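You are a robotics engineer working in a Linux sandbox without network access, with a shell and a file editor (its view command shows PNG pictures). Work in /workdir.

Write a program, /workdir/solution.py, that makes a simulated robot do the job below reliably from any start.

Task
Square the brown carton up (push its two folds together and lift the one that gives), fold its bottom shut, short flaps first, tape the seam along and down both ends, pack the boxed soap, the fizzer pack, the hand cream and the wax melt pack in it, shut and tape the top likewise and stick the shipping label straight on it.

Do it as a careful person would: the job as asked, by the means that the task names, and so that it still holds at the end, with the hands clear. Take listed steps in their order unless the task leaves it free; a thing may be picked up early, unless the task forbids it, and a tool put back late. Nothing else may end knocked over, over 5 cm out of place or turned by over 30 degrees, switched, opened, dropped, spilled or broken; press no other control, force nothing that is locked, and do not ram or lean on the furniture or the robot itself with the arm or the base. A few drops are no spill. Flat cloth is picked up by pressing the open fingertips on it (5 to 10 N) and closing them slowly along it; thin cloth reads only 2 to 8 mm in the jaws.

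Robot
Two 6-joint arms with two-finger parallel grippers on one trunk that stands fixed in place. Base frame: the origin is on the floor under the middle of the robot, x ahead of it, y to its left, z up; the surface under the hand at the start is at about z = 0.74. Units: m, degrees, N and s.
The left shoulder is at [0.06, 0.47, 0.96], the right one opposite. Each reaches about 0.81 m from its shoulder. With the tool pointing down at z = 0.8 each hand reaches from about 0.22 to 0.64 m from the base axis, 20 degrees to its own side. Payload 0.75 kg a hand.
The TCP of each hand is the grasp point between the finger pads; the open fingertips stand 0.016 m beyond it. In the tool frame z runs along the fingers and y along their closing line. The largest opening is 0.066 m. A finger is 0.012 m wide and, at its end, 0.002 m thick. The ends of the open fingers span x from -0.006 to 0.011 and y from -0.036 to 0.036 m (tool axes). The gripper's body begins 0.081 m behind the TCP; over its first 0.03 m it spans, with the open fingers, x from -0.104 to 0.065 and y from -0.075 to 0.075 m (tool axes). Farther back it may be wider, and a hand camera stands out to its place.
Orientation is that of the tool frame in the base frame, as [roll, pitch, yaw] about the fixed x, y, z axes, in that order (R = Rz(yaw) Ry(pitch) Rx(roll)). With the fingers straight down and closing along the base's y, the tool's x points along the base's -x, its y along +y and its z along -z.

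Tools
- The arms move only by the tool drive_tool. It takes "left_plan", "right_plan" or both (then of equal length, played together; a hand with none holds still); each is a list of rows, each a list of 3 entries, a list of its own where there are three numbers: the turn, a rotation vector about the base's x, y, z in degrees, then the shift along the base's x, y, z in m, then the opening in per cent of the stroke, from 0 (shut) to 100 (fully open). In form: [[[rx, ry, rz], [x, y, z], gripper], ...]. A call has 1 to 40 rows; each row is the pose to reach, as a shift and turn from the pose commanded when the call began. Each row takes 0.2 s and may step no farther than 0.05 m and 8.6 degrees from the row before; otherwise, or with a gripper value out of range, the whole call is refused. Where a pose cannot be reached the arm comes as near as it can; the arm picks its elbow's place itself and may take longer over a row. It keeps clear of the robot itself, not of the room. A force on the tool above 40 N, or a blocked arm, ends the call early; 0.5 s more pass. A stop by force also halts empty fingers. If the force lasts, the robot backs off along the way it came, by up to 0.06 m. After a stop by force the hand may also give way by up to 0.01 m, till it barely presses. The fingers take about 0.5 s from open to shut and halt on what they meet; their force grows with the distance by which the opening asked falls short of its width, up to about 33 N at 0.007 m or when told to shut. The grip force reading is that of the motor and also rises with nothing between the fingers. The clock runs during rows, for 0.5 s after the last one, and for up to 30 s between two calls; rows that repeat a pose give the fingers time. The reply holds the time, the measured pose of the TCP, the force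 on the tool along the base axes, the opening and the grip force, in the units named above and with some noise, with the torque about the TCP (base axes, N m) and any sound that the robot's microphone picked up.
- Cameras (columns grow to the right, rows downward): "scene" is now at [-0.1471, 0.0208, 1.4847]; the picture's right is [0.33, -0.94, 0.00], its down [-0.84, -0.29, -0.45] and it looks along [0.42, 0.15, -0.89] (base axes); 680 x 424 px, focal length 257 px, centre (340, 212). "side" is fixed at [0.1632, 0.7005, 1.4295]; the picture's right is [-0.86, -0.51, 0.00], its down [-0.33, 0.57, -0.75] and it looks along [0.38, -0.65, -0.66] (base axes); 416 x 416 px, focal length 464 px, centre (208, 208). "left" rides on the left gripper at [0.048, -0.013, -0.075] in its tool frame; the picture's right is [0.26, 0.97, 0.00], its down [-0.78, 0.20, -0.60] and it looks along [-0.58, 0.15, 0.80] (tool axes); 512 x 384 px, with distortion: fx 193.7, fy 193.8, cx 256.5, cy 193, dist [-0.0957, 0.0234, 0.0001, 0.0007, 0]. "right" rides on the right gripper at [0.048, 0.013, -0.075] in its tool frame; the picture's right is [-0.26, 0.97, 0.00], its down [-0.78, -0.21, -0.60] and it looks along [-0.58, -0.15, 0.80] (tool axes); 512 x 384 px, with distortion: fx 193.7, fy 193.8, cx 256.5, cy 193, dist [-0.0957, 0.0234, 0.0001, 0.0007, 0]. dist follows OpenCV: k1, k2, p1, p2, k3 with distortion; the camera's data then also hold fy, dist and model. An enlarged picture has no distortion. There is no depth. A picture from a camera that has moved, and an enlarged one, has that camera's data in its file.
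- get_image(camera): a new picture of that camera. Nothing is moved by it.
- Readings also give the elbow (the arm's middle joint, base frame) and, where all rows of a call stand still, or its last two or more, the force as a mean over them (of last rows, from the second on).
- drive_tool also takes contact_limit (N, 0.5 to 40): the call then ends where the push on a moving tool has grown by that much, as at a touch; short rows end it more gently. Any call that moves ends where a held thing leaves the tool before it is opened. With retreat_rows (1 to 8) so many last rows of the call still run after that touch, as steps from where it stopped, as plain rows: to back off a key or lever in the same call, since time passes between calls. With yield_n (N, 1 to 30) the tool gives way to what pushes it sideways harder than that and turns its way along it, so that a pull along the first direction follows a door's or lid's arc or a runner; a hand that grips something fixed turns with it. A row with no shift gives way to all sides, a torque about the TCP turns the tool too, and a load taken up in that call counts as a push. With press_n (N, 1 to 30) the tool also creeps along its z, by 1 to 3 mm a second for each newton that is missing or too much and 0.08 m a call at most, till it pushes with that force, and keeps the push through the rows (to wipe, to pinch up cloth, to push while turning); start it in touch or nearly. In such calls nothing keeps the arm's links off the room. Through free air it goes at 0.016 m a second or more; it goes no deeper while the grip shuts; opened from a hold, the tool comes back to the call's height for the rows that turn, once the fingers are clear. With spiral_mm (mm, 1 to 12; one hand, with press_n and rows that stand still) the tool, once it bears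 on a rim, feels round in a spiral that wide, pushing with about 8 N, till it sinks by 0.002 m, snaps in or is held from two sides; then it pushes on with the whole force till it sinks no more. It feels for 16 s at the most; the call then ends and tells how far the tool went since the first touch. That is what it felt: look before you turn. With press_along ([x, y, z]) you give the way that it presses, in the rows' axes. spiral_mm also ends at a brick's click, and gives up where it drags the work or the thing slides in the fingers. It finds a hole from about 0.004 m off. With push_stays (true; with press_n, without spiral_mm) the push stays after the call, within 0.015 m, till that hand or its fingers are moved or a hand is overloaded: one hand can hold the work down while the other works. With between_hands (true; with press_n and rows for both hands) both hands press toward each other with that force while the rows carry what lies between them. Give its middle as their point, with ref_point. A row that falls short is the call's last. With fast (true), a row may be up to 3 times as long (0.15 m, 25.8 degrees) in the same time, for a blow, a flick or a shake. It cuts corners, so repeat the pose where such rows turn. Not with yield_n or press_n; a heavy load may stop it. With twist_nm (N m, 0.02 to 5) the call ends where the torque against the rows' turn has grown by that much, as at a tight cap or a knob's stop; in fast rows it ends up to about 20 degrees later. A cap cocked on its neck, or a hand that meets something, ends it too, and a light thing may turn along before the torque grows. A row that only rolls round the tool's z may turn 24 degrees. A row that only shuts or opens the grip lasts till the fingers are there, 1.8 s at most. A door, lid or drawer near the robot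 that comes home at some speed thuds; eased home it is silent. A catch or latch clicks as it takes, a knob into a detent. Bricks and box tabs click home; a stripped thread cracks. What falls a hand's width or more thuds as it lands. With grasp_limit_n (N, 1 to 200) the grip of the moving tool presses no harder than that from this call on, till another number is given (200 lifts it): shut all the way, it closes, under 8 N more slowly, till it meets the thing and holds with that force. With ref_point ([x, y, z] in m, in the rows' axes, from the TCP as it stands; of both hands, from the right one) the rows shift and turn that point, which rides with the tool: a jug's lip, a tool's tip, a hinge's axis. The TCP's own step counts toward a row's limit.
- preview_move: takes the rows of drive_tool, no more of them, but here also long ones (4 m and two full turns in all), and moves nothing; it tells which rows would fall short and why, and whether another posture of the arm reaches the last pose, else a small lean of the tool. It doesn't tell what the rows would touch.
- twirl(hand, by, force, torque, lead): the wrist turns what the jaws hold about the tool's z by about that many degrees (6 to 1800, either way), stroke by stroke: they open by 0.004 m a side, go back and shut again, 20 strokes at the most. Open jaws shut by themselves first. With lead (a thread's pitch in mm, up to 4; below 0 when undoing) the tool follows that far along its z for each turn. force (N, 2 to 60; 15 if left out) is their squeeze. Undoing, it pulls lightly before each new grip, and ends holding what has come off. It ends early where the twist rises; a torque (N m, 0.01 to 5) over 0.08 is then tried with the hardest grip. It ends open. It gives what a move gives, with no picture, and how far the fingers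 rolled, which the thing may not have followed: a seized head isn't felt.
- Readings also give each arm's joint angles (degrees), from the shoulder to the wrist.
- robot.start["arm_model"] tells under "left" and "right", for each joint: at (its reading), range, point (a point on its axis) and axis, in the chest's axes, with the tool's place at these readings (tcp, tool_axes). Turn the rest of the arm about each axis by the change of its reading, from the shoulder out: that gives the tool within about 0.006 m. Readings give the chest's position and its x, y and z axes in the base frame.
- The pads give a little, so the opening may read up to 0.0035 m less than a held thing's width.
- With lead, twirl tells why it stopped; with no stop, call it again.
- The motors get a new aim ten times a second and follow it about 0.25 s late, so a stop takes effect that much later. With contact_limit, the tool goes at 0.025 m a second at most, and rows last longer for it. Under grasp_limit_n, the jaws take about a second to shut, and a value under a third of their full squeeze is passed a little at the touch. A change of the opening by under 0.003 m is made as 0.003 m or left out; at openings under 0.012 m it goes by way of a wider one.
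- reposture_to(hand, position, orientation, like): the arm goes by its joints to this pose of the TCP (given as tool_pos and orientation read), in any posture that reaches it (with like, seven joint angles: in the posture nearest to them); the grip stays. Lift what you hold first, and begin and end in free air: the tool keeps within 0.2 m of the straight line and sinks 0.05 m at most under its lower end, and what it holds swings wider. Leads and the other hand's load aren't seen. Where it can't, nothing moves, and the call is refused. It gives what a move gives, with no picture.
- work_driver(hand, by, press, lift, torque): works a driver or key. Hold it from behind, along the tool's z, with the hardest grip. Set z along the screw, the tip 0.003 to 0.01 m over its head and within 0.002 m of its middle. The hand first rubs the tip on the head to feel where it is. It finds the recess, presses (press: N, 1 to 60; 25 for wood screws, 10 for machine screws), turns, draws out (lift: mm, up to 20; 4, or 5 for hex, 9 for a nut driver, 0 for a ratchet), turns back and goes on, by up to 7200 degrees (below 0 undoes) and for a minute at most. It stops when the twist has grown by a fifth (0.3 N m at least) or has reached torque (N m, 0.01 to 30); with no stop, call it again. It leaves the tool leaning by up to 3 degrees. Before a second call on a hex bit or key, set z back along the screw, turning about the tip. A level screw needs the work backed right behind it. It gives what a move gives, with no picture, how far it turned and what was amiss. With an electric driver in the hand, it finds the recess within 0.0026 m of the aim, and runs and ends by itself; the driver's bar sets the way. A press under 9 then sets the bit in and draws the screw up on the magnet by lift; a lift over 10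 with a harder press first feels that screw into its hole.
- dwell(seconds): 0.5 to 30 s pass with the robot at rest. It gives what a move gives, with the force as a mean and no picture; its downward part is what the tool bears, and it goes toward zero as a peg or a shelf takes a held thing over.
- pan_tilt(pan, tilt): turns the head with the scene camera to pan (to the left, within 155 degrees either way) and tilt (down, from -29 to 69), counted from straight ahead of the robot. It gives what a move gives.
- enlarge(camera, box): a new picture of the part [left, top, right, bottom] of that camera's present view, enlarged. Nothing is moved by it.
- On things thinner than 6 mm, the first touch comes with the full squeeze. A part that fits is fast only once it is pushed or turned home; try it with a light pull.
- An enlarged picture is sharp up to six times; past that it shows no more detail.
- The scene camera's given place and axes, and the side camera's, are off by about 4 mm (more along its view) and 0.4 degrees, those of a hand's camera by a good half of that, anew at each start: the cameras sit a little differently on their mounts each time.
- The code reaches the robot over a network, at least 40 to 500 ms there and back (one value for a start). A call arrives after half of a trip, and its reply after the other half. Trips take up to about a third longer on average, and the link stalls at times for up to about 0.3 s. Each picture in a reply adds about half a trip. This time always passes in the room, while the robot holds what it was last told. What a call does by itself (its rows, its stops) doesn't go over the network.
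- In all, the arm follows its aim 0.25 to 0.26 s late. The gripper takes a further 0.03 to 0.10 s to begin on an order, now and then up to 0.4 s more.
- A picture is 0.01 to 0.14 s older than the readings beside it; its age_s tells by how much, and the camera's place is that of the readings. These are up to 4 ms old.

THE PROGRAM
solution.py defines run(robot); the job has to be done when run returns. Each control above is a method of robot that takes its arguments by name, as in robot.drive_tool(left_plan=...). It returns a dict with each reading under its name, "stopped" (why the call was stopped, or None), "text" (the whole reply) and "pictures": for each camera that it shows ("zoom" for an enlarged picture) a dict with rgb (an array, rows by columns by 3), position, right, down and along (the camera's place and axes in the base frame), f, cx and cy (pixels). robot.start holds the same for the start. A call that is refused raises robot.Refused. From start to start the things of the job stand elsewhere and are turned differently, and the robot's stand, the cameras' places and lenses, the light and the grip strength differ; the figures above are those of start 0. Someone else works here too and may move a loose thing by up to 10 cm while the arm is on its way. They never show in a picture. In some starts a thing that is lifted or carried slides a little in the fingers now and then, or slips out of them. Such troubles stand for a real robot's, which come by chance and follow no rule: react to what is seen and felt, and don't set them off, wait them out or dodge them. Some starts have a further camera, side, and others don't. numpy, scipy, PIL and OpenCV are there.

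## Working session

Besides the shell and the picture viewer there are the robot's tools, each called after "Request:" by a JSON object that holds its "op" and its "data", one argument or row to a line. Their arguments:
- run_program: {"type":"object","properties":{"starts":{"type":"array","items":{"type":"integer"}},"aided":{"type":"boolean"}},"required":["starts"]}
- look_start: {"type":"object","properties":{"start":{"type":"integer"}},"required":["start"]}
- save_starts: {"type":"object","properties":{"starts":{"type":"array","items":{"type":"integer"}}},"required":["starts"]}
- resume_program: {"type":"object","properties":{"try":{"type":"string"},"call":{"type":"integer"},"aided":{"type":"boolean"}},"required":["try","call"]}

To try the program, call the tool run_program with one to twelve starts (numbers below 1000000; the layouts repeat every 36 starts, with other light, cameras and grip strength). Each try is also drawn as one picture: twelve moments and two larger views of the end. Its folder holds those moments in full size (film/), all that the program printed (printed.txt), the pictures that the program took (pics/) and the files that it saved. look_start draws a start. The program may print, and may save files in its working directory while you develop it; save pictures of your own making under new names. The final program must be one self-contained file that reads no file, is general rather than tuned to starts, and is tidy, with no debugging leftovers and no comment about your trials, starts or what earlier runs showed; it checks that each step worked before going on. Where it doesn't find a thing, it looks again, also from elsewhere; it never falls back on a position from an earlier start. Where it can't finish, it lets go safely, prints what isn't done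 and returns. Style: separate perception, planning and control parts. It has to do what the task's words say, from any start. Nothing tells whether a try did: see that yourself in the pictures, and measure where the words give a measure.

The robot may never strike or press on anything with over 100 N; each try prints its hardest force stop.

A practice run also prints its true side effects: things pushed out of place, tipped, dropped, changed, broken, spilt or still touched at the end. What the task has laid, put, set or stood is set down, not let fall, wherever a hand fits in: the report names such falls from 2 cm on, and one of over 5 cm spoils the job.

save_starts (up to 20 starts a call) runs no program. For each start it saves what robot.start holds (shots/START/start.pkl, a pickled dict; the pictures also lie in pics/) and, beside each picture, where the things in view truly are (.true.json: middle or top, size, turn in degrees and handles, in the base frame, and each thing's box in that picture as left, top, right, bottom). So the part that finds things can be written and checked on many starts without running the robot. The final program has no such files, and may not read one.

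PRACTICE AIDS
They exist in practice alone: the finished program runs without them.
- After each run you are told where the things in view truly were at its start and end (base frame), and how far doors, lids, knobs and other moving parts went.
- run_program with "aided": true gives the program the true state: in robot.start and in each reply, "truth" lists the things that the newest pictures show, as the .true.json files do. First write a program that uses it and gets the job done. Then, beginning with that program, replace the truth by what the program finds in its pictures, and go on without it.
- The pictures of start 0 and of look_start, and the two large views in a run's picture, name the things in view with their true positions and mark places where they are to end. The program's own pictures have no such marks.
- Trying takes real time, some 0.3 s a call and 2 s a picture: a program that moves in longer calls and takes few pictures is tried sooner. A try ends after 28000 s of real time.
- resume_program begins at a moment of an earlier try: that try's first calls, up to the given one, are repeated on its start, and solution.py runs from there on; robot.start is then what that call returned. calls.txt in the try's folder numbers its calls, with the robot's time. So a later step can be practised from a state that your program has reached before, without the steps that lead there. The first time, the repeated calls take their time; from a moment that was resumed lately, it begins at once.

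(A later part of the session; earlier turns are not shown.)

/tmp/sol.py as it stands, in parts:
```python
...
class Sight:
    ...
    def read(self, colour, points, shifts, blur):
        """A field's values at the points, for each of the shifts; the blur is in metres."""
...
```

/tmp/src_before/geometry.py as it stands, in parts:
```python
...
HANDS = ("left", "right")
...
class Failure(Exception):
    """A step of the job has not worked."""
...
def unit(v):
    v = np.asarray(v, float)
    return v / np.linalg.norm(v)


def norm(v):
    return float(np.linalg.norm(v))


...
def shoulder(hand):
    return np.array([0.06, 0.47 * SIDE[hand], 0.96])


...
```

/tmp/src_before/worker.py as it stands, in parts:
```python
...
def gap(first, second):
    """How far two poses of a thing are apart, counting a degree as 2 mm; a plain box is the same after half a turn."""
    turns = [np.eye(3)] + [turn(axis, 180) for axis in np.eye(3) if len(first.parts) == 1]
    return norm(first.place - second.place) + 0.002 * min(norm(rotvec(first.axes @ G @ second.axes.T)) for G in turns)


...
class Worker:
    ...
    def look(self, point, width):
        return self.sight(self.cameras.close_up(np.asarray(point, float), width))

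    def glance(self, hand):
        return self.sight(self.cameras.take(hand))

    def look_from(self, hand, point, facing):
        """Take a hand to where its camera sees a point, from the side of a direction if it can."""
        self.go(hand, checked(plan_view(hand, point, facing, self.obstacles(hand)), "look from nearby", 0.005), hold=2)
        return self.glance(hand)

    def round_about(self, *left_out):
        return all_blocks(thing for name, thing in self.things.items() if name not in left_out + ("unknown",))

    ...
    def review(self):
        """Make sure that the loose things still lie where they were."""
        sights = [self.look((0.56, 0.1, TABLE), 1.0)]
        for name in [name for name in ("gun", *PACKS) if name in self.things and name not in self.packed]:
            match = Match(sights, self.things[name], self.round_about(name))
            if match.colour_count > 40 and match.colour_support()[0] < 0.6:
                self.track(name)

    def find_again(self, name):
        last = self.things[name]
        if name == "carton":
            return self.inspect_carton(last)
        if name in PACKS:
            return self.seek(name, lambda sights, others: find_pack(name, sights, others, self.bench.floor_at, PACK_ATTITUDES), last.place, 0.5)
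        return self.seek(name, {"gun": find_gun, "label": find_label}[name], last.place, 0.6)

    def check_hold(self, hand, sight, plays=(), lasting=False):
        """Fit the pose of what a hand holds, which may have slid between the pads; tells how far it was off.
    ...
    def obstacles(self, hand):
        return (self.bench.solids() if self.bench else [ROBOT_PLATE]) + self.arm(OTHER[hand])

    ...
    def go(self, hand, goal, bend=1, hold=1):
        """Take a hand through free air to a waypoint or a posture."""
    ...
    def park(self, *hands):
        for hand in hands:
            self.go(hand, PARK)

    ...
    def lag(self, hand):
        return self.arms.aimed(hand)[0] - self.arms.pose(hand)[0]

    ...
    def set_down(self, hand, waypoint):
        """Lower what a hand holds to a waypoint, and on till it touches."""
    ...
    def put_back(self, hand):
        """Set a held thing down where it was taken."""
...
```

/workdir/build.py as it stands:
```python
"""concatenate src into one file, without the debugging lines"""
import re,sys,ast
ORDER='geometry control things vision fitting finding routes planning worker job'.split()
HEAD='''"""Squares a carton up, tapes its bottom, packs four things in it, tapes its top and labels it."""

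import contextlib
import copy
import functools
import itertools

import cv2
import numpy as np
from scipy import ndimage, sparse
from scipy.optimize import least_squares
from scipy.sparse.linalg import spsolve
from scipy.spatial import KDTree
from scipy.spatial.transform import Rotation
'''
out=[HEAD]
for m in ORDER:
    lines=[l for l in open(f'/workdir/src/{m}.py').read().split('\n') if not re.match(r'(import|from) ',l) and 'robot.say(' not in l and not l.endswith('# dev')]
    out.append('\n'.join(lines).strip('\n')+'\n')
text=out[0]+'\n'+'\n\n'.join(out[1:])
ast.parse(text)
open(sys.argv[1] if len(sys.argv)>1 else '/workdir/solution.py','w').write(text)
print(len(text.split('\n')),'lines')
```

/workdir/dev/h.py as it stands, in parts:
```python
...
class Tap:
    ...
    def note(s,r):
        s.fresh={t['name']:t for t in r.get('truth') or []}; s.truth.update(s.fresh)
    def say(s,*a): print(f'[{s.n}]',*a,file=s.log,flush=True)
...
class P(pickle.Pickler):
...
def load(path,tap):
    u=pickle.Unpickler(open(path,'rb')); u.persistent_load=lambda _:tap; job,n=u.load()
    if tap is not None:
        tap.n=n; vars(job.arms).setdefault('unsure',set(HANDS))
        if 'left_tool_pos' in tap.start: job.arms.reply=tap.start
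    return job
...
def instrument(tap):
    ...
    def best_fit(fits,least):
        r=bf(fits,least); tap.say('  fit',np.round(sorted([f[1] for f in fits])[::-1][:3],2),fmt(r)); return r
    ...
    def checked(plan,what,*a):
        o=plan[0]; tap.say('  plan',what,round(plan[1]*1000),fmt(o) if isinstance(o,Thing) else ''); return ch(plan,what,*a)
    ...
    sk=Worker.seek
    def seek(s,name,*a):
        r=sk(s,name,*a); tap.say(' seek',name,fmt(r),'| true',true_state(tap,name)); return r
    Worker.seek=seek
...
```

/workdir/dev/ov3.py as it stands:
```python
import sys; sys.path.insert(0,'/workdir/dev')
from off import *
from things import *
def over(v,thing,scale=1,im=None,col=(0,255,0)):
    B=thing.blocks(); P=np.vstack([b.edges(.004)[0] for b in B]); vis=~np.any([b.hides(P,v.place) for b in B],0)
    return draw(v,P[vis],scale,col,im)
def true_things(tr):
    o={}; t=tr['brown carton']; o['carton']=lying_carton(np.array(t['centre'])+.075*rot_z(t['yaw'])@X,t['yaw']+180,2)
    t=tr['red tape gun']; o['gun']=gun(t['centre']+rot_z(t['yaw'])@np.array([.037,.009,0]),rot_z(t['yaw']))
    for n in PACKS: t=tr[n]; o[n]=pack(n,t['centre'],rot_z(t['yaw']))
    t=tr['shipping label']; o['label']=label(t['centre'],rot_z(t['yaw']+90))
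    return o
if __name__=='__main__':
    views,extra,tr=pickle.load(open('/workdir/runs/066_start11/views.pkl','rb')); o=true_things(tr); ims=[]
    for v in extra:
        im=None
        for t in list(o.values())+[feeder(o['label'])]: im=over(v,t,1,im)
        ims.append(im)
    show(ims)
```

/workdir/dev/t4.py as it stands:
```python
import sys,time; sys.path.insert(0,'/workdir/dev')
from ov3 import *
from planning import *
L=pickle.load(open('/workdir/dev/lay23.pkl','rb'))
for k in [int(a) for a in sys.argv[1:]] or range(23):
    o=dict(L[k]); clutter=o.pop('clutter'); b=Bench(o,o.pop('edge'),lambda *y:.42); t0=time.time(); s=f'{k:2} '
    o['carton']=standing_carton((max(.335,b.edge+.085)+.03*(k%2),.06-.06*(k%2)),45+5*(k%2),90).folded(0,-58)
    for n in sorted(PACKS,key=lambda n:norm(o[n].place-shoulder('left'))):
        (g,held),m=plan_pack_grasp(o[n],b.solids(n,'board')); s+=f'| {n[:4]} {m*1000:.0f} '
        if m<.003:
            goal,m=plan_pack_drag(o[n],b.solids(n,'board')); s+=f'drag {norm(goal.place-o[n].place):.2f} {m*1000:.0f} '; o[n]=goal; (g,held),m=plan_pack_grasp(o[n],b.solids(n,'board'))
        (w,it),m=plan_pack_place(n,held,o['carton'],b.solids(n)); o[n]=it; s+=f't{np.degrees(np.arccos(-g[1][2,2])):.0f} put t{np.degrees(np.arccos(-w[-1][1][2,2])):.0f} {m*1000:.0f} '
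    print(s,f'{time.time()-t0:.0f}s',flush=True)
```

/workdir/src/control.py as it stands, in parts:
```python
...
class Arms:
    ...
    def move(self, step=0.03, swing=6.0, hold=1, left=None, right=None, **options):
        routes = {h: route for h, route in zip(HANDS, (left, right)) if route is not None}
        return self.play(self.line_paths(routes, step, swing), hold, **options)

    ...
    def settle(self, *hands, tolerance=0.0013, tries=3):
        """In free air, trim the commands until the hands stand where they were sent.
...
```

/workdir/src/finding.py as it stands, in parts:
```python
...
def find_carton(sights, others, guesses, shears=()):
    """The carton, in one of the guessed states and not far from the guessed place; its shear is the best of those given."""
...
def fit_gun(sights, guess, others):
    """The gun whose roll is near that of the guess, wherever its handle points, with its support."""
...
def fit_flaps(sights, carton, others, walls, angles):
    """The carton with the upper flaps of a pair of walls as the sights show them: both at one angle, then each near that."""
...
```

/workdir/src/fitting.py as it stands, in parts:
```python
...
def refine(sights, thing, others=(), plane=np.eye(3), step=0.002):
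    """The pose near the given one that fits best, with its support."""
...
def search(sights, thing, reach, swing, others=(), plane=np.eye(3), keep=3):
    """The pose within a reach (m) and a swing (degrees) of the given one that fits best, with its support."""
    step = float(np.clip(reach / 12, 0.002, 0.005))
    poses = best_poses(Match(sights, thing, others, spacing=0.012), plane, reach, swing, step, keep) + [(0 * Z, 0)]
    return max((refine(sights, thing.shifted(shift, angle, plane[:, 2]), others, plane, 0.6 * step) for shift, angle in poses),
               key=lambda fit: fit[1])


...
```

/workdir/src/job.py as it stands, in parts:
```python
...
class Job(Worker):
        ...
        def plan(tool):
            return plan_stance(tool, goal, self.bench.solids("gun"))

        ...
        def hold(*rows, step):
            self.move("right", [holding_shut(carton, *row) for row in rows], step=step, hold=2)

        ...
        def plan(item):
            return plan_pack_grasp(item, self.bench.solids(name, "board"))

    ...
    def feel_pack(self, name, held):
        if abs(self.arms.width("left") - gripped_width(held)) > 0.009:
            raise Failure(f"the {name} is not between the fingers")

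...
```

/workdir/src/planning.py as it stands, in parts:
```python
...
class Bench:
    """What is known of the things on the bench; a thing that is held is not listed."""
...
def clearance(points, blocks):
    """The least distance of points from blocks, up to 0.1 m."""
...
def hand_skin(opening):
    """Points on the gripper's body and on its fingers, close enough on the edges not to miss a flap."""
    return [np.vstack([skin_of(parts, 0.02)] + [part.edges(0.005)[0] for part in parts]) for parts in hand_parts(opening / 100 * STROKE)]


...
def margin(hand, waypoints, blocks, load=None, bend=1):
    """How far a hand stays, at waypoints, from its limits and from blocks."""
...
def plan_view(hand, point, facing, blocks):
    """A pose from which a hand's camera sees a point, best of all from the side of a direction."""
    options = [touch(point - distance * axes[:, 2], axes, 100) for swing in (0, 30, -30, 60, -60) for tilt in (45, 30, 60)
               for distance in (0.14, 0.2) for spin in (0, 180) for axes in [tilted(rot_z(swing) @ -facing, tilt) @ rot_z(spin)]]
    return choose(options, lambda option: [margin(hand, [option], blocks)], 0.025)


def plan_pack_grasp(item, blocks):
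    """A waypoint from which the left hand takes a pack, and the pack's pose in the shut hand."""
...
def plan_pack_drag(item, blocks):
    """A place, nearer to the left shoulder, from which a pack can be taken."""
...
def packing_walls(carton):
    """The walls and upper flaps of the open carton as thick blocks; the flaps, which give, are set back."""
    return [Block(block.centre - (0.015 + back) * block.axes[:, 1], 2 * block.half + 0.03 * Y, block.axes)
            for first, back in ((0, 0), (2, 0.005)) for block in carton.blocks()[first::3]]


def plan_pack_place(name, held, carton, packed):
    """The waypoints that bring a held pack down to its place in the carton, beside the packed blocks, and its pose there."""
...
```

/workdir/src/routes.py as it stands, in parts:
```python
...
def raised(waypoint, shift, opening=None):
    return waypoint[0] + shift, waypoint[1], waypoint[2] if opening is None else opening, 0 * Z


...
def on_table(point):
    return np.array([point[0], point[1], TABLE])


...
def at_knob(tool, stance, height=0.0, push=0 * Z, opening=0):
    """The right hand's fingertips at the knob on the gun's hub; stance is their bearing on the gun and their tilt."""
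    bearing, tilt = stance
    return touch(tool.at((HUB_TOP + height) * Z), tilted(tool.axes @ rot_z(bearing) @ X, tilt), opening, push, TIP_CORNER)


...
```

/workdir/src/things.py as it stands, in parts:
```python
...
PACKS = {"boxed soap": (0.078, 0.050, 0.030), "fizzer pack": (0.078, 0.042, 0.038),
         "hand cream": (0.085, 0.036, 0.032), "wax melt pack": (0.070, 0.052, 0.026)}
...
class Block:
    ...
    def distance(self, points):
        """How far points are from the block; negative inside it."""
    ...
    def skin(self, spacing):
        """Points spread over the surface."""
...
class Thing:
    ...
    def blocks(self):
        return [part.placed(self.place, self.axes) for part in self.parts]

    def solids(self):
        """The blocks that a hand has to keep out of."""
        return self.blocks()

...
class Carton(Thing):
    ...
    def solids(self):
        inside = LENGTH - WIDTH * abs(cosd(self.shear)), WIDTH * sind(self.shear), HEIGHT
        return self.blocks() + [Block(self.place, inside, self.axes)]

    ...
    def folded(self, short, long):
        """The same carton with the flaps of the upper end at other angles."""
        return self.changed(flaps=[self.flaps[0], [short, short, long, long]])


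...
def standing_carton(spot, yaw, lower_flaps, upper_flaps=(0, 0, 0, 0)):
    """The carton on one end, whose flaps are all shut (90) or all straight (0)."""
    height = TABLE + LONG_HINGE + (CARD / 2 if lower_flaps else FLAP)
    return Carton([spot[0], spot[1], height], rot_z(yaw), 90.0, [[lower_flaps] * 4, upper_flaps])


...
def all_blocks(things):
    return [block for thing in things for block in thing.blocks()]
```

```bash
cd /workdir; dev/p <<'E'
sub('routes','"fizzer pack": (-0.012, 0.036)','"fizzer pack": (-0.02, 0.036)')
sub('routes','"wax melt pack": (0.068, 0.024)','"wax melt pack": (0.066, 0.024)')
sub('routes','p + 0.08 * Z + 0.25 * inward, p + 0.03 * Z, p]','p + 0.085 * Z + 0.2 * inward, p + 0.045 * Z, p]')
betw('worker','    def look_from(','    def round_about(','''    def look_from(self, hand, point, facing):
        """Take a hand to where its camera sees a point, from the side of a direction if it can."""
        p, R, _, _ = checked(plan_view(hand, point, facing, self.obstacles(hand)), "look from nearby", 0.005)
        self.go(hand, (p, R, None), hold=2)
        return self.glance(hand)

''')
betw('worker','    def seek(','    def review(','''    def seek(self, name, finder, point, width, hands=(), roam=True):
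        """Find a thing round a point; failing that, if the arms may roam, in a wider view without them, then from the hands."""
        def views():
            yield [self.look(point, width)] + [self.glance(hand) for hand in hands]
            if roam:
                self.park(*HANDS)
                yield [self.look(point, 2 * width)]
                for hand in HANDS if point[1] > 0 else HANDS[::-1]:
                    if not self.held[hand]:
                        yield [self.look_from(hand, np.asarray(point, float), unit(on_table(shoulder(hand)) - on_table(point)))]

        for sights in views():
            thing = finder(sights, self.round_about(name))
            if thing is not None:
                self.things[name] = thing
                return thing
        raise Failure(f"the {name} is not to be seen")

    def track(self, name, *hands):
        """Bring a resting thing's pose up to date, also through the cameras of hands; tells how far it was off.

        Hands that had to make way for the search come back, if the thing has stayed.
        """
        thing, others, postures = self.things[name], self.round_about(name), dict(self.arms.aim)
        sights = [self.look(thing.place, 0.62 if name in ("carton", "gun") else 0.3)] + [self.glance(hand) for hand in hands]
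        if name == "carton":
            found = find_carton(sights, others, [thing])
        else:
            fit = fit_gun(sights, thing, others) if name == "gun" else search(sights, thing, 0.012, 8, others)
            found = best_fit([fit], THING_SEEN + 0.1)
        self.things[name] = found or self.find_again(name)
        off = gap(thing, self.things[name])
        for hand in HANDS if off < STAYED else ():
            if np.abs(postures[hand] - self.arms.aim[hand]).max() > 0.5:
                self.go(hand, postures[hand])
                self.settle(hand, tolerance=0.003)
        return off

    def inspect_carton(self, *guesses, shears=(), walls=(), angles=(), hands=(), roam=True):
        """Find the carton in one of the guessed states, and measure its shear and the upper flaps of some walls."""
        def finder(sights, others):
            carton = find_carton(sights, others, guesses, shears)
            if carton is None or not walls:
                return carton
            return refine(sights, fit_flaps(sights, carton, others, walls, angles), others)[0]

        return self.seek("carton", finder, guesses[0].place, 0.62, hands, roam)

''')
sub('worker','OTHER = {"left": "right", "right": "left"}\n','OTHER = {"left": "right", "right": "left"}\nSTAYED = 0.012  # the gap between two sightings of a thing that has not been moved\n')
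sub('worker','if self.track(name, *cameras) < 0.012:','if self.track(name, *cameras) < STAYED:')
sub('job','if self.track("gun", "left") < 0.012:','if self.track("gun", "left") < STAYED:')
sub('job','flat, shears=np.arange(2, 100, 3))','flat, shears=np.arange(2, 100, 3), roam=False)')
sub('job','carton = self.inspect_carton(carton.folded(90, 90))\n','carton = self.inspect_carton(carton.folded(90, 90), roam=False)\n')
sub('job','''        self.track("carton")
        carton = self.carton
        hold((-0.06, 0.034), step=0.03)''','''        with contextlib.suppress(Failure):
            carton = self.inspect_carton(carton, roam=False)
        hold((-0.06, 0.034), step=0.03)''')
sub('job','at_knob(tool, stance, 0.03, opening=75)}, "right")','at_knob(tool, stance, 0.03, opening=75)})')
betw('worker','    def set_down(','    def put_back(','''    def set_down(self, hand, waypoint):
        """Lower what a hand holds to a waypoint, and on till it touches; tells how much higher than the waypoint that is."""
        for depth in np.arange(0, 0.031, 0.005):
            self.move(hand, [(waypoint[0] - depth * Z, waypoint[1], None, -5 * Z)], step=0.005, hold=2)
            self.robot.say("set down", depth, self.lag(hand))
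            if self.lag(hand)[2] < 0.002:
                break
        height = -depth - self.lag(hand)[2]
        self.move(hand, [(waypoint[0] + height * Z, waypoint[1], None, -Z)], hold=0)
        return height

''')
sub('job','''        self.move("left", way_in[:-1], step=0.015)
        self.set_down("left", way_in[-1])
''','''        self.go("left", way_in[0])
        self.move("left", way_in[1:-1], step=0.015)
        if self.set_down("left", way_in[-1]) > 0.007:  # it has come down on its neighbour
            aside = 0.008 * np.sign(PACK_PLACES[name][0]) * self.carton.axes[:, 0]
            self.move("left", [raised(way_in[-1], 0.03 * Z), raised(way_in[-1], 0.03 * Z + aside)], step=0.004)
            self.set_down("left", raised(way_in[-1], aside))
''')
sub('job','''        self.review()
        for name in sorted(set(PACKS) - self.packed''','''        self.review()
        self.packed |= {name for name in PACKS if self.carton.solids()[-1].distance(self.things[name].place) < 0}
        for name in sorted(set(PACKS) - self.packed''')
E
sed -n 140,147p src/things.py; sed -i 's/def seek(s,name,\*a):/def seek(s,name,*a,**k):/; s/r=sk(s,name,\*a);/r=sk(s,name,*a,**k);/' dev/h.py; timeout 500 python dev/t4.py 0 5 9 13 2>&1 | cut -c1-220
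```

```text
                                   np.column_stack([along, np.cross(flap, along), flap])))
        super().__init__(parts, place, axes)

    def solids(self):
        inside = LENGTH - WIDTH * abs(cosd(self.shear)), WIDTH * sind(self.shear), HEIGHT
        return self.blocks() + [Block(self.place, inside, self.axes)]

    def changed(self, shear=None, flaps=None):
 0 | boxe 8 t25 put t24 -48 | fizz 10 t25 put t28 -46 | hand 10 t25 put t28 -46 | wax  7 t25 put t18 -46  2s
 5 | hand 10 t25 put t28 -46 | boxe 8 t25 put t24 -48 | wax  7 t25 put t18 -46 | fizz 10 t25 put t28 -46  2s
 9 | boxe 5 t29 put t24 -48 | fizz 6 t29 put t28 -46 | hand -74 drag 0.08 6 t19 put t18 -46 | wax  -66 drag 0.11 6 t26 put t18 -46  4s
13 | boxe 8 t12 put t15 -48 | hand 5 t25 put t28 -46 | fizz 10 t25 put t28 -46 | wax  7 t12 put t7 -46  2s
```

```bash
cd /workdir; dev/p <<'E'
betw('job','''        self.go("left", plan()[0][0])''','''        if self.set_down("left", way_in[-1]) > 0.007''','''        for _ in range(4):
            self.go("left", plan()[0][0])
            self.settle("left")
            self.feel_pack(name, self.held["left"][1])
            self.check_hold("left", self.glance("left"), (0 * Z, 9 * X, -9 * X, 9 * Z, -9 * Z), lasting=True)
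            if self.track("carton") < STAYED:
                break
        way_in, item, way_out = plan()
        self.move("left", way_in[:-1], step=0.015)
''')
E
sed -i "s/(w,it),m=plan_pack_place(n,held,o\['carton'\],b.solids(n)); o\[n\]=it;/(w,it),m=plan_pack_place(n,held,o['carton'],all_blocks(P)); o[n]=it; P.append(it);/; s/t0=time.time(); s=/t0=time.time(); P=[]; s=/" dev/t4.py; timeout 500 python dev/t4.py 0 5 9 13 15 16 17 2>&1 | cut -c1-220; cat solution.py
```

```text
 0 | boxe 8 t25 put t24 4 | fizz 10 t25 put t21 8 | hand 10 t25 put t27 7 | wax  7 t25 put t29 2  2s
 5 | hand 10 t25 put t27 7 | boxe 8 t25 put t24 4 | wax  7 t25 put t27 1 | fizz 10 t25 put t27 6  2s
 9 | boxe 5 t29 put t24 4 | fizz 6 t29 put t14 7 | hand -74 drag 0.08 6 t19 put t27 8 | wax  -66 drag 0.11 6 t26 put t26 -3  3s
13 | boxe 8 t12 put t23 3 | hand 5 t25 put t27 7 | fizz 10 t25 put t20 9 | wax  7 t12 put t24 2  2s
15 | boxe 8 t25 put t24 4 | fizz 10 t25 put t16 7 | hand 8 t14 put t29 6 | wax  4 t29 put t27 1  2s
16 | hand 5 t12 put t27 8 | boxe 8 t25 put t24 4 | wax  7 t25 put t31 2 | fizz 10 t25 put t21 8  2s
17 | boxe 8 t25 put t24 4 | fizz 10 t25 put t16 7 | hand 10 t25 put t27 7 | wax  7 t25 put t27 1  2s
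import sys; sys.path.insert(0,'/workdir/dev')
from h import *
def run(robot): drive(robot,*(None, 0, 99))
```

```bash
cd /workdir; dev/p <<'E'
import pickle
L=pickle.load(open('/workdir/dev/lay23.pkl','rb'))
for k in (0,9,13):
    o=dict(L[k]); o.pop('clutter'); b=Bench(o,o.pop('edge'),lambda *y:.42); P=[]
    c=o['carton']=standing_carton((max(.335,b.edge+.085)+.03*(k%2),.06-.06*(k%2)),45+5*(k%2),90).folded(0,-58)
    for n in sorted(PACKS,key=lambda n:norm(o[n].place-shoulder('left'))):
        (g,held),m=plan_pack_grasp(o[n],b.solids(n,'board'))
        if m<.003:
            o[n]=plan_pack_drag(o[n],b.solids(n,'board'))[0]; (g,held),m=plan_pack_grasp(o[n],b.solids(n,'board'))
        (w,it),m=plan_pack_place(n,held,c,all_blocks(P))
        if n[0] in 'wb':
            walls=packing_walls(c); skin=held.blocks()[0].skin(.01); p,R,op,_=w[-1]
            body,fing=(p+pts@R.T for pts in hand_skin(round(op)))
            print(k,n,round(m*1000),'place',((it.place-c.place)@c.axes*1000).round()[:2],'pack-walls',round(clearance(p+skin@R.T,walls)*1000),'pack-packed',round(clearance(p+skin@R.T,all_blocks(P))*1000),
              'body',[round(clearance(body,[x])*1000) for x in walls],'fing',[round(clearance(fing,[x])*1000) for x in walls],round(clearance(fing,all_blocks(P))*1000),'m',[round(margin('left',[x],[])*1000) for x in w],[round(margin('left',[x],walls)*1000) for x in w])
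        o[n]=it; P.append(it)
E
```

```text
0 boxed soap 4 place [-48. -28.] pack-walls 19 pack-packed 100 body [55, 57, 7, 23, 60, 9, 11, 20] fing [97, 57, 26, 4, 100, 67, 30, 7] 100 m [65, 65, 65, 55] [65, 24, 7, 4]
0 wax melt pack 2 place [66. 29.] pack-walls 9 pack-packed 12 body [49, 65, 15, 2, 4, 61, 15, 6] fing [40, 100, 3, 21, 54, 100, 9, 25] -1 m [20, 48, 44, 35] [20, 19, 5, 2]
9 boxed soap 4 place [-48. -28.] pack-walls 19 pack-packed 100 body [55, 57, 7, 23, 60, 9, 11, 20] fing [97, 57, 26, 4, 100, 67, 30, 7] 100 m [60, 48, 38, 30] [60, 24, 7, 4]
9 wax melt pack -3 place [66. 24.] pack-walls 9 pack-packed 12 body [53, 65, 3, 12, 4, 62, -1, 15] fing [40, 100, -1, 30, 56, 100, 5, 33] -7 m [10, 17, 19, 11] [10, 17, 7, -1]
13 boxed soap 3 place [-48. -33.] pack-walls 13 pack-packed 100 body [59, 49, 7, 26, 63, 3, 11, 24] fing [100, 57, 26, 3, 100, 65, 30, 7] 100 m [65, 54, 44, 35] [65, 23, 4, 3]
13 wax melt pack 2 place [61. 24.] pack-walls 12 pack-packed 5 body [54, 64, 14, 8, 2, 69, 12, 12] fing [45, 100, 2, 26, 57, 100, 7, 30] -3 m [6, 18, 20, 13] [6, 18, 8, 2]
```

```bash
cd /workdir; dev/p <<'E'
note("20:55 applied: track() brings hands back after a search; seek(roam=False) while hands work on the carton; fizzer -0.02; blocked set_down slides 8 mm; packs found inside carton count as packed")
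E
python build.py /tmp/sol.py && python -c "import ast;ast.parse(open('/tmp/sol.py').read())"
```

```text
2798 lines
```

Request:
{"op": "run_program", "data": {
  "starts": [13,15,16,17],
  "aided": true
}}

```text
start 13: the program ran to its end; ended at 1753 s after 535 calls; force stops 0; side effects: none; picture: runs/102_start13/film.png
truly, at the start (base frame, m): brown carton middle [0.337, 0.182, 0.742], turned -85.0 degrees; boxed soap middle [0.487, 0.388, 0.763], turned -15.0 degrees; brown carton inside top [0.293, 0.177, 0.818], turned -85.0 degrees; fizzer pack middle [0.587, 0.36, 0.767], turned -15.0 degrees; hand cream middle [0.511, 0.466, 0.764], turned -15.0 degrees; wax melt pack middle [0.611, 0.437, 0.761], turned -15.0 degrees; shipping label middle [0.413, -0.158, 0.815], turned -103.0 degrees; brown carton back bottom flap middle [0.262, 0.024, 0.751], turned to 0.0 degrees (shut 90.0, open 0.0); brown carton back wall middle [0.351, 0.032, 0.751], turned to 178.0 degrees (shut 90.0, open 0.0); brown carton back top flap middle [0.439, 0.041, 0.751], turned to 0.0 degrees (shut 90.0, open 0.0); brown carton front bottom flap middle [0.248, 0.173, 0.742], turned to 0.0 degrees (shut 90.0, open 0.0); brown carton left bottom flap middle [0.249, 0.209, 0.748], turned to 0.0 degrees (shut 90.0, open 0.0); brown carton left wall middle [0.334, 0.217, 0.748], turned to 2.0 degrees (shut 90.0, open 0.0); label feeder middle [0.439, -0.164, 0.777], turned -103.0 degrees; brown carton front top flap middle [0.425, 0.19, 0.742], turned to 0.0 degrees (shut 90.0, open 0.0); brown carton left top flap middle [0.418, 0.225, 0.748], turned to 0.0 degrees (shut 90.0, open 0.0)
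truly, at the end (base frame, m): brown carton middle [0.386, -0.004, 0.792], turned -131.0 degrees; boxed soap middle [0.323, -0.008, 0.762], turned -135.0 degrees; brown carton inside top [0.328, 0.047, 0.748], turned -131.0 degrees; fizzer pack middle [0.29, 0.06, 0.765], turned -129.0 degrees; hand cream middle [0.397, 0.055, 0.763], turned -126.0 degrees; wax melt pack middle [0.346, 0.114, 0.76], turned 47.0 degrees; shipping label middle [0.413, -0.158, 0.815], turned -103.0 degrees; pink rosette middle [0.488, 0.574, 0.786], turned -90.0 degrees; hat box price card middle [0.562, 0.57, 0.783], turned -90.0 degrees; greeting card pick middle [0.628, 0.572, 0.805], turned -90.0 degrees; green foam riser middle [0.568, 0.677, 0.777], turned -90.0 degrees; trimmings board middle [0.598, 0.635, 0.759], turned -90.0 degrees; order board middle [0.548, 0.413, 0.744], turned -15.0 degrees
truly, parts that move: brown carton back bottom flap turns from 90 (shut) to 0 (open) degrees: 0 at the start, -7.5 to 90.3 on the way, 90 at the end; brown carton back wall turns from 90 (shut) to 0 (open) degrees: 178 at the start, 45 to 178 on the way, 87.7 at the end; brown carton back top flap turns from 90 (shut) to 0 (open) degrees: 0 at the start, -97.5 to 2.7 on the way, -55.7 at the end; brown carton front bottom flap turns from 90 (shut) to 0 (open) degrees: 0 at the start, 0 to 90.3 on the way, 90 at the end; brown carton left bottom flap turns from 90 (shut) to 0 (open) degrees: 0 at the start, 0 to 146.1 on the way, 89.7 at the end; brown carton left wall turns from 90 (shut) to 0 (open) degrees: 2 at the start, 2 to 135 on the way, 92.3 at the end; brown carton front top flap turns from 90 (shut) to 0 (open) degrees: 0 at the start, -110 to 4.4 on the way, -63.1 at the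 end; brown carton left top flap turns from 90 (shut) to 0 (open) degrees: 0 at the start, -2.2 to 141.5 on the way, 85.9 at the end
Trying to fold the top shut: the short flaps do not stay down.
Trying to fold the top shut: the short flaps do not stay down.
Trying to fold the top shut: the short flaps do not stay down.
Trying to fold the top shut: the short flaps do not stay down.
FAILED 9 fold the top shut call 535

start 15: the program ran to its end; ended at 1444 s after 489 calls; force stops 0; side effects: none; picture: runs/102_start15/film.png
truly, at the start (base frame, m): boxed soap middle [0.563, 0.284, 0.763], turned -95.0 degrees; brown carton inside top [0.308, 0.015, 0.818], turned -90.0 degrees; fizzer pack middle [0.553, 0.18, 0.767], turned -95.0 degrees; hand cream middle [0.644, 0.274, 0.764], turned -95.0 degrees; wax melt pack middle [0.633, 0.17, 0.761], turned -95.0 degrees; shipping label middle [0.333, -0.325, 0.815], turned -90.0 degrees; brown carton back bottom flap middle [0.264, -0.135, 0.751], turned to 0.0 degrees (shut 90.0, open 0.0); brown carton back wall middle [0.353, -0.135, 0.751], turned to 178.0 degrees (shut 90.0, open 0.0); brown carton front bottom flap middle [0.264, 0.015, 0.742], turned to 0.0 degrees (shut 90.0, open 0.0); brown carton left bottom flap middle [0.268, 0.05, 0.748], turned to 0.0 degrees (shut 90.0, open 0.0); brown carton left wall middle [0.353, 0.05, 0.748], turned to 2.0 degrees (shut 90.0, open 0.0); pink soap rose middle [0.499, 0.908, 0.789], turned -90.0 degrees; brown carton back top flap middle [0.442, -0.135, 0.751], turned to 0.0 degrees (shut 90.0, open 0.0); brown carton front top flap middle [0.442, 0.015, 0.742], turned to 0.0 degrees (shut 90.0, open 0.0); brown carton left top flap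 middle [0.438, 0.05, 0.748], turned to 0.0 degrees (shut 90.0, open 0.0); red soap rose middle [0.566, 0.908, 0.789], turned -90.0 degrees
truly, at the end (base frame, m): brown carton middle [0.397, 0.005, 0.792], turned -133.0 degrees; boxed soap middle [0.328, 0.007, 0.762], turned 46.0 degrees; brown carton inside top [0.341, 0.057, 0.748], turned -133.0 degrees; fizzer pack middle [0.301, 0.077, 0.765], turned -132.0 degrees; hand cream middle [0.403, 0.07, 0.763], turned 49.0 degrees; wax melt pack middle [0.372, 0.129, 0.76], turned 46.0 degrees; shipping label middle [0.368, 0.029, 0.845], turned -43.0 degrees; pink rosette middle [0.487, 0.424, 0.786], turned -90.0 degrees; green foam riser middle [0.568, 0.527, 0.777], turned -90.0 degrees; hat box price card middle [0.562, 0.42, 0.783], turned -90.0 degrees; pink hat box middle [0.586, 0.73, 0.781], turned -90.0 degrees; greeting card pick middle [0.628, 0.422, 0.805], turned -90.0 degrees; label feeder middle [0.359, -0.325, 0.777], turned -90.0 degrees; pink soap rose middle [0.499, 0.908, 0.789], turned -90.0 degrees
truly, parts that move: brown carton back bottom flap turns from 90 (shut) to 0 (open) degrees: 0 at the start, -6.9 to 90.3 on the way, 90 at the end; brown carton back wall turns from 90 (shut) to 0 (open) degrees: 178 at the start, 45 to 178 on the way, 88.4 at the end; brown carton front bottom flap turns from 90 (shut) to 0 (open) degrees: 0 at the start, 0 to 90.3 on the way, 90 at the end; brown carton left bottom flap turns from 90 (shut) to 0 (open) degrees: 0 at the start, 0 to 149.4 on the way, 89.7 at the end; brown carton left wall turns from 90 (shut) to 0 (open) degrees: 2 at the start, 2 to 135 on the way, 91.6 at the end; brown carton back top flap turns from 90 (shut) to 0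 (open) degrees: 0 at the start, -97.4 to 90.3 on the way, 90.3 at the end; brown carton front top flap turns from 90 (shut) to 0 (open) degrees: 0 at the start, -112.3 to 90.3 on the way, 90.3 at the end; brown carton left top flap turns from 90 (shut) to 0 (open) degrees: 0 at the start, -0.6 to 141.5 on the way, 90 at the end
done 489

start 16: the program ran to its end; ended at 2639 s after 804 calls; force stops 0; side effects: none; picture: runs/102_start16/film.png
truly, at the start (base frame, m): boxed soap middle [0.492, 0.245, 0.763], turned -17.0 degrees; brown carton inside top [0.308, 0.015, 0.818], turned -90.0 degrees; fizzer pack middle [0.592, 0.215, 0.767], turned -17.0 degrees; hand cream middle [0.519, 0.323, 0.764], turned -17.0 degrees; wax melt pack middle [0.618, 0.29, 0.761], turned -17.0 degrees; shipping label middle [0.333, -0.325, 0.815], turned -90.0 degrees; pink rosette middle [0.487, 0.424, 0.786], turned -90.0 degrees; hat box price card middle [0.562, 0.42, 0.783], turned -90.0 degrees; greeting card pick middle [0.628, 0.422, 0.805], turned -90.0 degrees; order board middle [0.554, 0.268, 0.744], turned -17.0 degrees; green foam riser middle [0.568, 0.527, 0.777], turned -90.0 degrees; red soap rose middle [0.699, 0.417, 0.789], turned -90.0 degrees; brown carton back bottom flap middle [0.264, -0.135, 0.751], turned to 0.0 degrees (shut 90.0, open 0.0); trimmings board middle [0.598, 0.485, 0.759], turned -90.0 degrees; brown carton back wall middle [0.353, -0.135, 0.751], turned to 178.0 degrees (shut 90.0, open 0.0); brown carton front bottom flap middle [0.264, 0.015, 0.742], turned to 0.0 degrees (shut 90.0, open 0.0)
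truly, at the end (base frame, m): brown carton middle [0.372, 0.025, 0.792], turned -138.0 degrees; boxed soap middle [0.303, 0.03, 0.762], turned -138.0 degrees; brown carton inside top [0.321, 0.082, 0.748], turned -138.0 degrees; fizzer pack middle [0.282, 0.098, 0.765], turned -139.0 degrees; hand cream middle [0.387, 0.085, 0.763], turned -123.0 degrees; wax melt pack middle [0.343, 0.154, 0.76], turned 44.0 degrees; shipping label middle [0.343, 0.051, 0.845], turned -49.0 degrees; pink rosette middle [0.487, 0.424, 0.786], turned -90.0 degrees; green foam riser middle [0.568, 0.527, 0.777], turned -90.0 degrees; hat box price card middle [0.562, 0.42, 0.783], turned -90.0 degrees; label feeder middle [0.359, -0.325, 0.777], turned -90.0 degrees; greeting card pick middle [0.628, 0.422, 0.805], turned -90.0 degrees; pink hat box middle [0.586, 0.73, 0.781], turned -90.0 degrees; pink soap rose middle [0.499, 0.908, 0.789], turned -90.0 degrees
truly, parts that move: brown carton back bottom flap turns from 90 (shut) to 0 (open) degrees: 0 at the start, -7.2 to 90.4 on the way, 90 at the end; brown carton back wall turns from 90 (shut) to 0 (open) degrees: 178 at the start, 45 to 178 on the way, 89.7 at the end; brown carton front bottom flap turns from 90 (shut) to 0 (open) degrees: 0 at the start, -0.1 to 90.4 on the way, 90 at the end; brown carton left top flap turns from 90 (shut) to 0 (open) degrees: 0 at the start, 0 to 141.6 on the way, 90 at the end; brown carton left wall turns from 90 (shut) to 0 (open) degrees: 2 at the start, 2 to 135 on the way, 90.3 at the end; brown carton front top flap turns from 90 (shut) to 0 (open) degrees: 0 at the start, -108.1 to 90.4 on the way, 90.3 at the end; brown carton left bottom flap turns from 90 (shut) to 0 (open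) degrees: 0 at the start, 0 to 150 on the way, 89.7 at the end; brown carton back top flap turns from 90 (shut) to 0 (open) degrees: 0 at the start, -97.4 to 90.4 on the way, 90.3 at the end
Trying to fold the top shut: the long flaps jam on the short ones.
Trying to fold the top shut: the long flaps jam on the short ones.
Trying to fold the top shut: the long flaps jam on the short ones.
Trying to tape the top: the tape gun's roller does not get over the carton's edge.
Trying to tape the top: the tape gun's roller does not get over the carton's edge.
Trying to put the tape gun back: a move ended early: stopped in row 10 (right hand): the held thing left the tool; the commanded pose is now the measured one.
done 804

start 17: the program ran to its end; ended at 1472 s after 499 calls; force stops 0; side effects: none; picture: runs/102_start17/film.png
truly, at the start (base frame, m): brown carton middle [0.352, 0.137, 0.742], turned -77.0 degrees; boxed soap middle [0.514, 0.347, 0.763], turned -92.0 degrees; brown carton inside top [0.308, 0.127, 0.818], turned -77.0 degrees; fizzer pack middle [0.51, 0.243, 0.767], turned -92.0 degrees; hand cream middle [0.596, 0.342, 0.764], turned -92.0 degrees; wax melt pack middle [0.59, 0.237, 0.761], turned -92.0 degrees; shipping label middle [0.443, -0.273, 0.815], turned -92.0 degrees; brown carton back bottom flap middle [0.298, -0.029, 0.751], turned to 0.0 degrees (shut 90.0, open 0.0); brown carton left wall middle [0.344, 0.171, 0.748], turned to 2.0 degrees (shut 90.0, open 0.0); brown carton back wall middle [0.385, -0.009, 0.751], turned to 178.0 degrees (shut 90.0, open 0.0); brown carton left top flap middle [0.427, 0.19, 0.748], turned to 0.0 degrees (shut 90.0, open 0.0); pink rosette middle [0.538, 0.474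, 0.786], turned -90.0 degrees; brown carton left bottom flap middle [0.261, 0.153, 0.748], turned to 0.0 degrees (shut 90.0, open 0.0); brown carton front bottom flap middle [0.265, 0.118, 0.742], turned to 0.0 degrees (shut 90.0, open 0.0); brown carton front top flap middle [0.438, 0.157, 0.742], turned to 0.0 degrees (shut 90.0, open 0.0); order board middle [0.552, 0.294, 0.744], turned -92.0 degrees
truly, at the end (base frame, m): brown carton middle [0.4, 0.002, 0.792], turned -131.0 degrees; boxed soap middle [0.342, -0.002, 0.762], turned 48.0 degrees; fizzer pack middle [0.308, 0.063, 0.765], turned 48.0 degrees; hand cream middle [0.41, 0.063, 0.763], turned -124.0 degrees; wax melt pack middle [0.358, 0.119, 0.76], turned 49.0 degrees; shipping label middle [0.373, 0.028, 0.845], turned -41.0 degrees; pink rosette middle [0.538, 0.474, 0.786], turned -90.0 degrees; hat box price card middle [0.612, 0.47, 0.783], turned -90.0 degrees; green foam riser middle [0.618, 0.577, 0.777], turned -90.0 degrees; greeting card pick middle [0.678, 0.472, 0.805], turned -90.0 degrees
truly, parts that move: brown carton back bottom flap turns from 90 (shut) to 0 (open) degrees: 0 at the start, -7.6 to 90.3 on the way, 90 at the end; brown carton left wall turns from 90 (shut) to 0 (open) degrees: 2 at the start, 2 to 135 on the way, 91.6 at the end; brown carton back wall turns from 90 (shut) to 0 (open) degrees: 178 at the start, 45 to 178 on the way, 88.4 at the end; brown carton left top flap turns from 90 (shut) to 0 (open) degrees: 0 at the start, 0 to 141.8 on the way, 90 at the end; brown carton left bottom flap turns from 90 (shut) to 0 (open) degrees: 0 at the start, 0 to 149.4 on the way, 89.7 at the end; brown carton front bottom flap turns from 90 (shut) to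 0 (open) degrees: 0 at the start, 0 to 90.3 on the way, 90 at the end; brown carton front top flap turns from 90 (shut) to 0 (open) degrees: 0 at the start, -114.2 to 90.3 on the way, 90.3 at the end; brown carton back top flap turns from 90 (shut) to 0 (open) degrees: 0 at the start, -97.6 to 90.3 on the way, 90.2 at the end
done 499
```

```bash
cd /workdir; dev/l 102_start13 395 540 | grep -v "^\[[0-9]*\] *plan\|set down" | cut -c1-230 | head -50
```

```text
[397] seek carton (0.332,0.052,0.793 y48.9) sh90 fl[86, 78, -58, -61] | true [0.389, 0.0, 0.792] y-131.0 t90
[398] seek carton (0.333,0.053,0.793 y48.0) sh90 fl[85, 77, -58, -61] | true [0.389, 0.0, 0.792] y-131.0 t90
[401] track carton 1 (0.333,0.054,0.793 y48.1) sh90 fl[85, 77, -58, -61] | true [0.389, 0.0, 0.792] y-131.0 t90 batf=-56 frtf=-63 lebf=90 letf=86 lew=
[409] seek carton (0.333,0.054,0.793 y48.8) sh90 fl[86, 79, -58, -58] | true [0.389, 0.0, 0.792] y-131.0 t90 batf=-56 frtf=-63 lebf=90 letf=86 lew=92 
[412] track carton 4 (0.332,0.055,0.793 y47.6) sh90 fl[86, 79, -58, -58] | true [0.389, 0.0, 0.792] y-131.0 t90 batf=-56 frtf=-63 lebf=90 letf=86 lew=
[421] seek carton (0.333,0.054,0.793 y48.7) sh90 fl[86, 78, -58, -58] | true [0.389, 0.0, 0.792] y-131.0 t90 batf=-56 frtf=-63 lebf=90 letf=86 lew=92 
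[424] track carton 3 (0.331,0.054,0.793 y47.8) sh90 fl[86, 78, -58, -58] | true [0.389, 0.0, 0.792] y-131.0 t90 batf=-56 frtf=-63 lebf=90 letf=86 lew=
[432] seek carton (0.331,0.052,0.793 y49.0) sh90 fl[87, 78, -58, -58] | true [0.387, -0.002, 0.792] y-131.0 t90 batf=-56 frtf=-63 lebf=90 letf=86 lew=
[432] TROUBLE Traceback (most recent call last):
[439] seek carton (0.330,0.050,0.793 y49.1) sh90 fl[87, 78, -58, -60] | true [0.387, -0.002, 0.792] y-131.0 t90
[440] seek carton (0.330,0.051,0.793 y47.9) sh90 fl[86, 74, -58, -60] | true [0.387, -0.002, 0.792] y-131.0 t90
[443] track carton 0 (0.330,0.051,0.793 y47.9) sh90 fl[86, 74, -58, -60] | true [0.387, -0.002, 0.792] y-131.0 t90 batf=-56 frtf=-63 lebf=90 letf=86 l
[453] seek carton (0.332,0.052,0.793 y49.0) sh90 fl[86, 79, -58, -58] | true [0.387, -0.002, 0.792] y-131.0 t90 batf=-56 frtf=-63 lebf=90 letf=86 lew=
[457] track carton 4 (0.330,0.052,0.793 y47.8) sh90 fl[86, 79, -58, -58] | true [0.387, -0.002, 0.792] y-131.0 t90 batf=-56 frtf=-63 lebf=90 letf=86 l
[467] seek carton (0.331,0.052,0.793 y49.0) sh90 fl[86, 79, -58, -58] | true [0.387, -0.002, 0.792] y-131.0 t90 batf=-56 frtf=-63 lebf=90 letf=86 lew=
[470] track carton 4 (0.330,0.052,0.793 y47.8) sh90 fl[86, 79, -58, -58] | true [0.387, -0.002, 0.792] y-131.0 t90 batf=-56 frtf=-63 lebf=90 letf=86 l
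[480] seek carton (0.331,0.051,0.793 y49.0) sh90 fl[86, 78, -58, -58] | true [0.387, -0.003, 0.792] y-131.0 t90 batf=-56 frtf=-63 lebf=90 letf=86 lew=
[480] TROUBLE Traceback (most recent call last):
[487] seek carton (0.331,0.049,0.793 y48.1) sh90 fl[86, 78, -58, -58] | true [0.387, -0.003, 0.792] y-131.0 t90
[488] seek carton (0.330,0.050,0.793 y48.0) sh90 fl[85, 76, -58, -58] | true [0.387, -0.003, 0.792] y-131.0 t90
[492] track carton 1 (0.330,0.051,0.793 y48.1) sh90 fl[85, 76, -58, -58] | true [0.387, -0.003, 0.792] y-131.0 t90 batf=-56 frtf=-63 lebf=90 letf=86 l
[502] seek carton (0.331,0.051,0.793 y49.0) sh90 fl[86, 79, -58, -58] | true [0.387, -0.003, 0.792] y-131.0 t90 batf=-56 frtf=-63 lebf=90 letf=86 lew=
[506] track carton 4 (0.330,0.051,0.793 y47.8) sh90 fl[86, 79, -58, -58] | true [0.387, -0.003, 0.792] y-131.0 t90 batf=-56 frtf=-63 lebf=90 letf=86 l
[516] seek carton (0.331,0.051,0.793 y49.1) sh90 fl[87, 78, -58, -58] | true [0.387, -0.003, 0.792] y-131.0 t90 batf=-56 frtf=-63 lebf=90 letf=86 lew=
[519] track carton 4 (0.330,0.051,0.793 y47.9) sh90 fl[87, 78, -58, -58] | true [0.387, -0.003, 0.792] y-131.0 t90 batf=-56 frtf=-63 lebf=90 letf=86 l
[529] seek carton (0.330,0.050,0.793 y48.8) sh90 fl[86, 78, -58, -58] | true [0.386, -0.004, 0.792] y-131.0 t90 batf=-56 frtf=-63 lebf=90 letf=86 lew=
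[529] TROUBLE Traceback (most recent call last):
[535] FAILED
```

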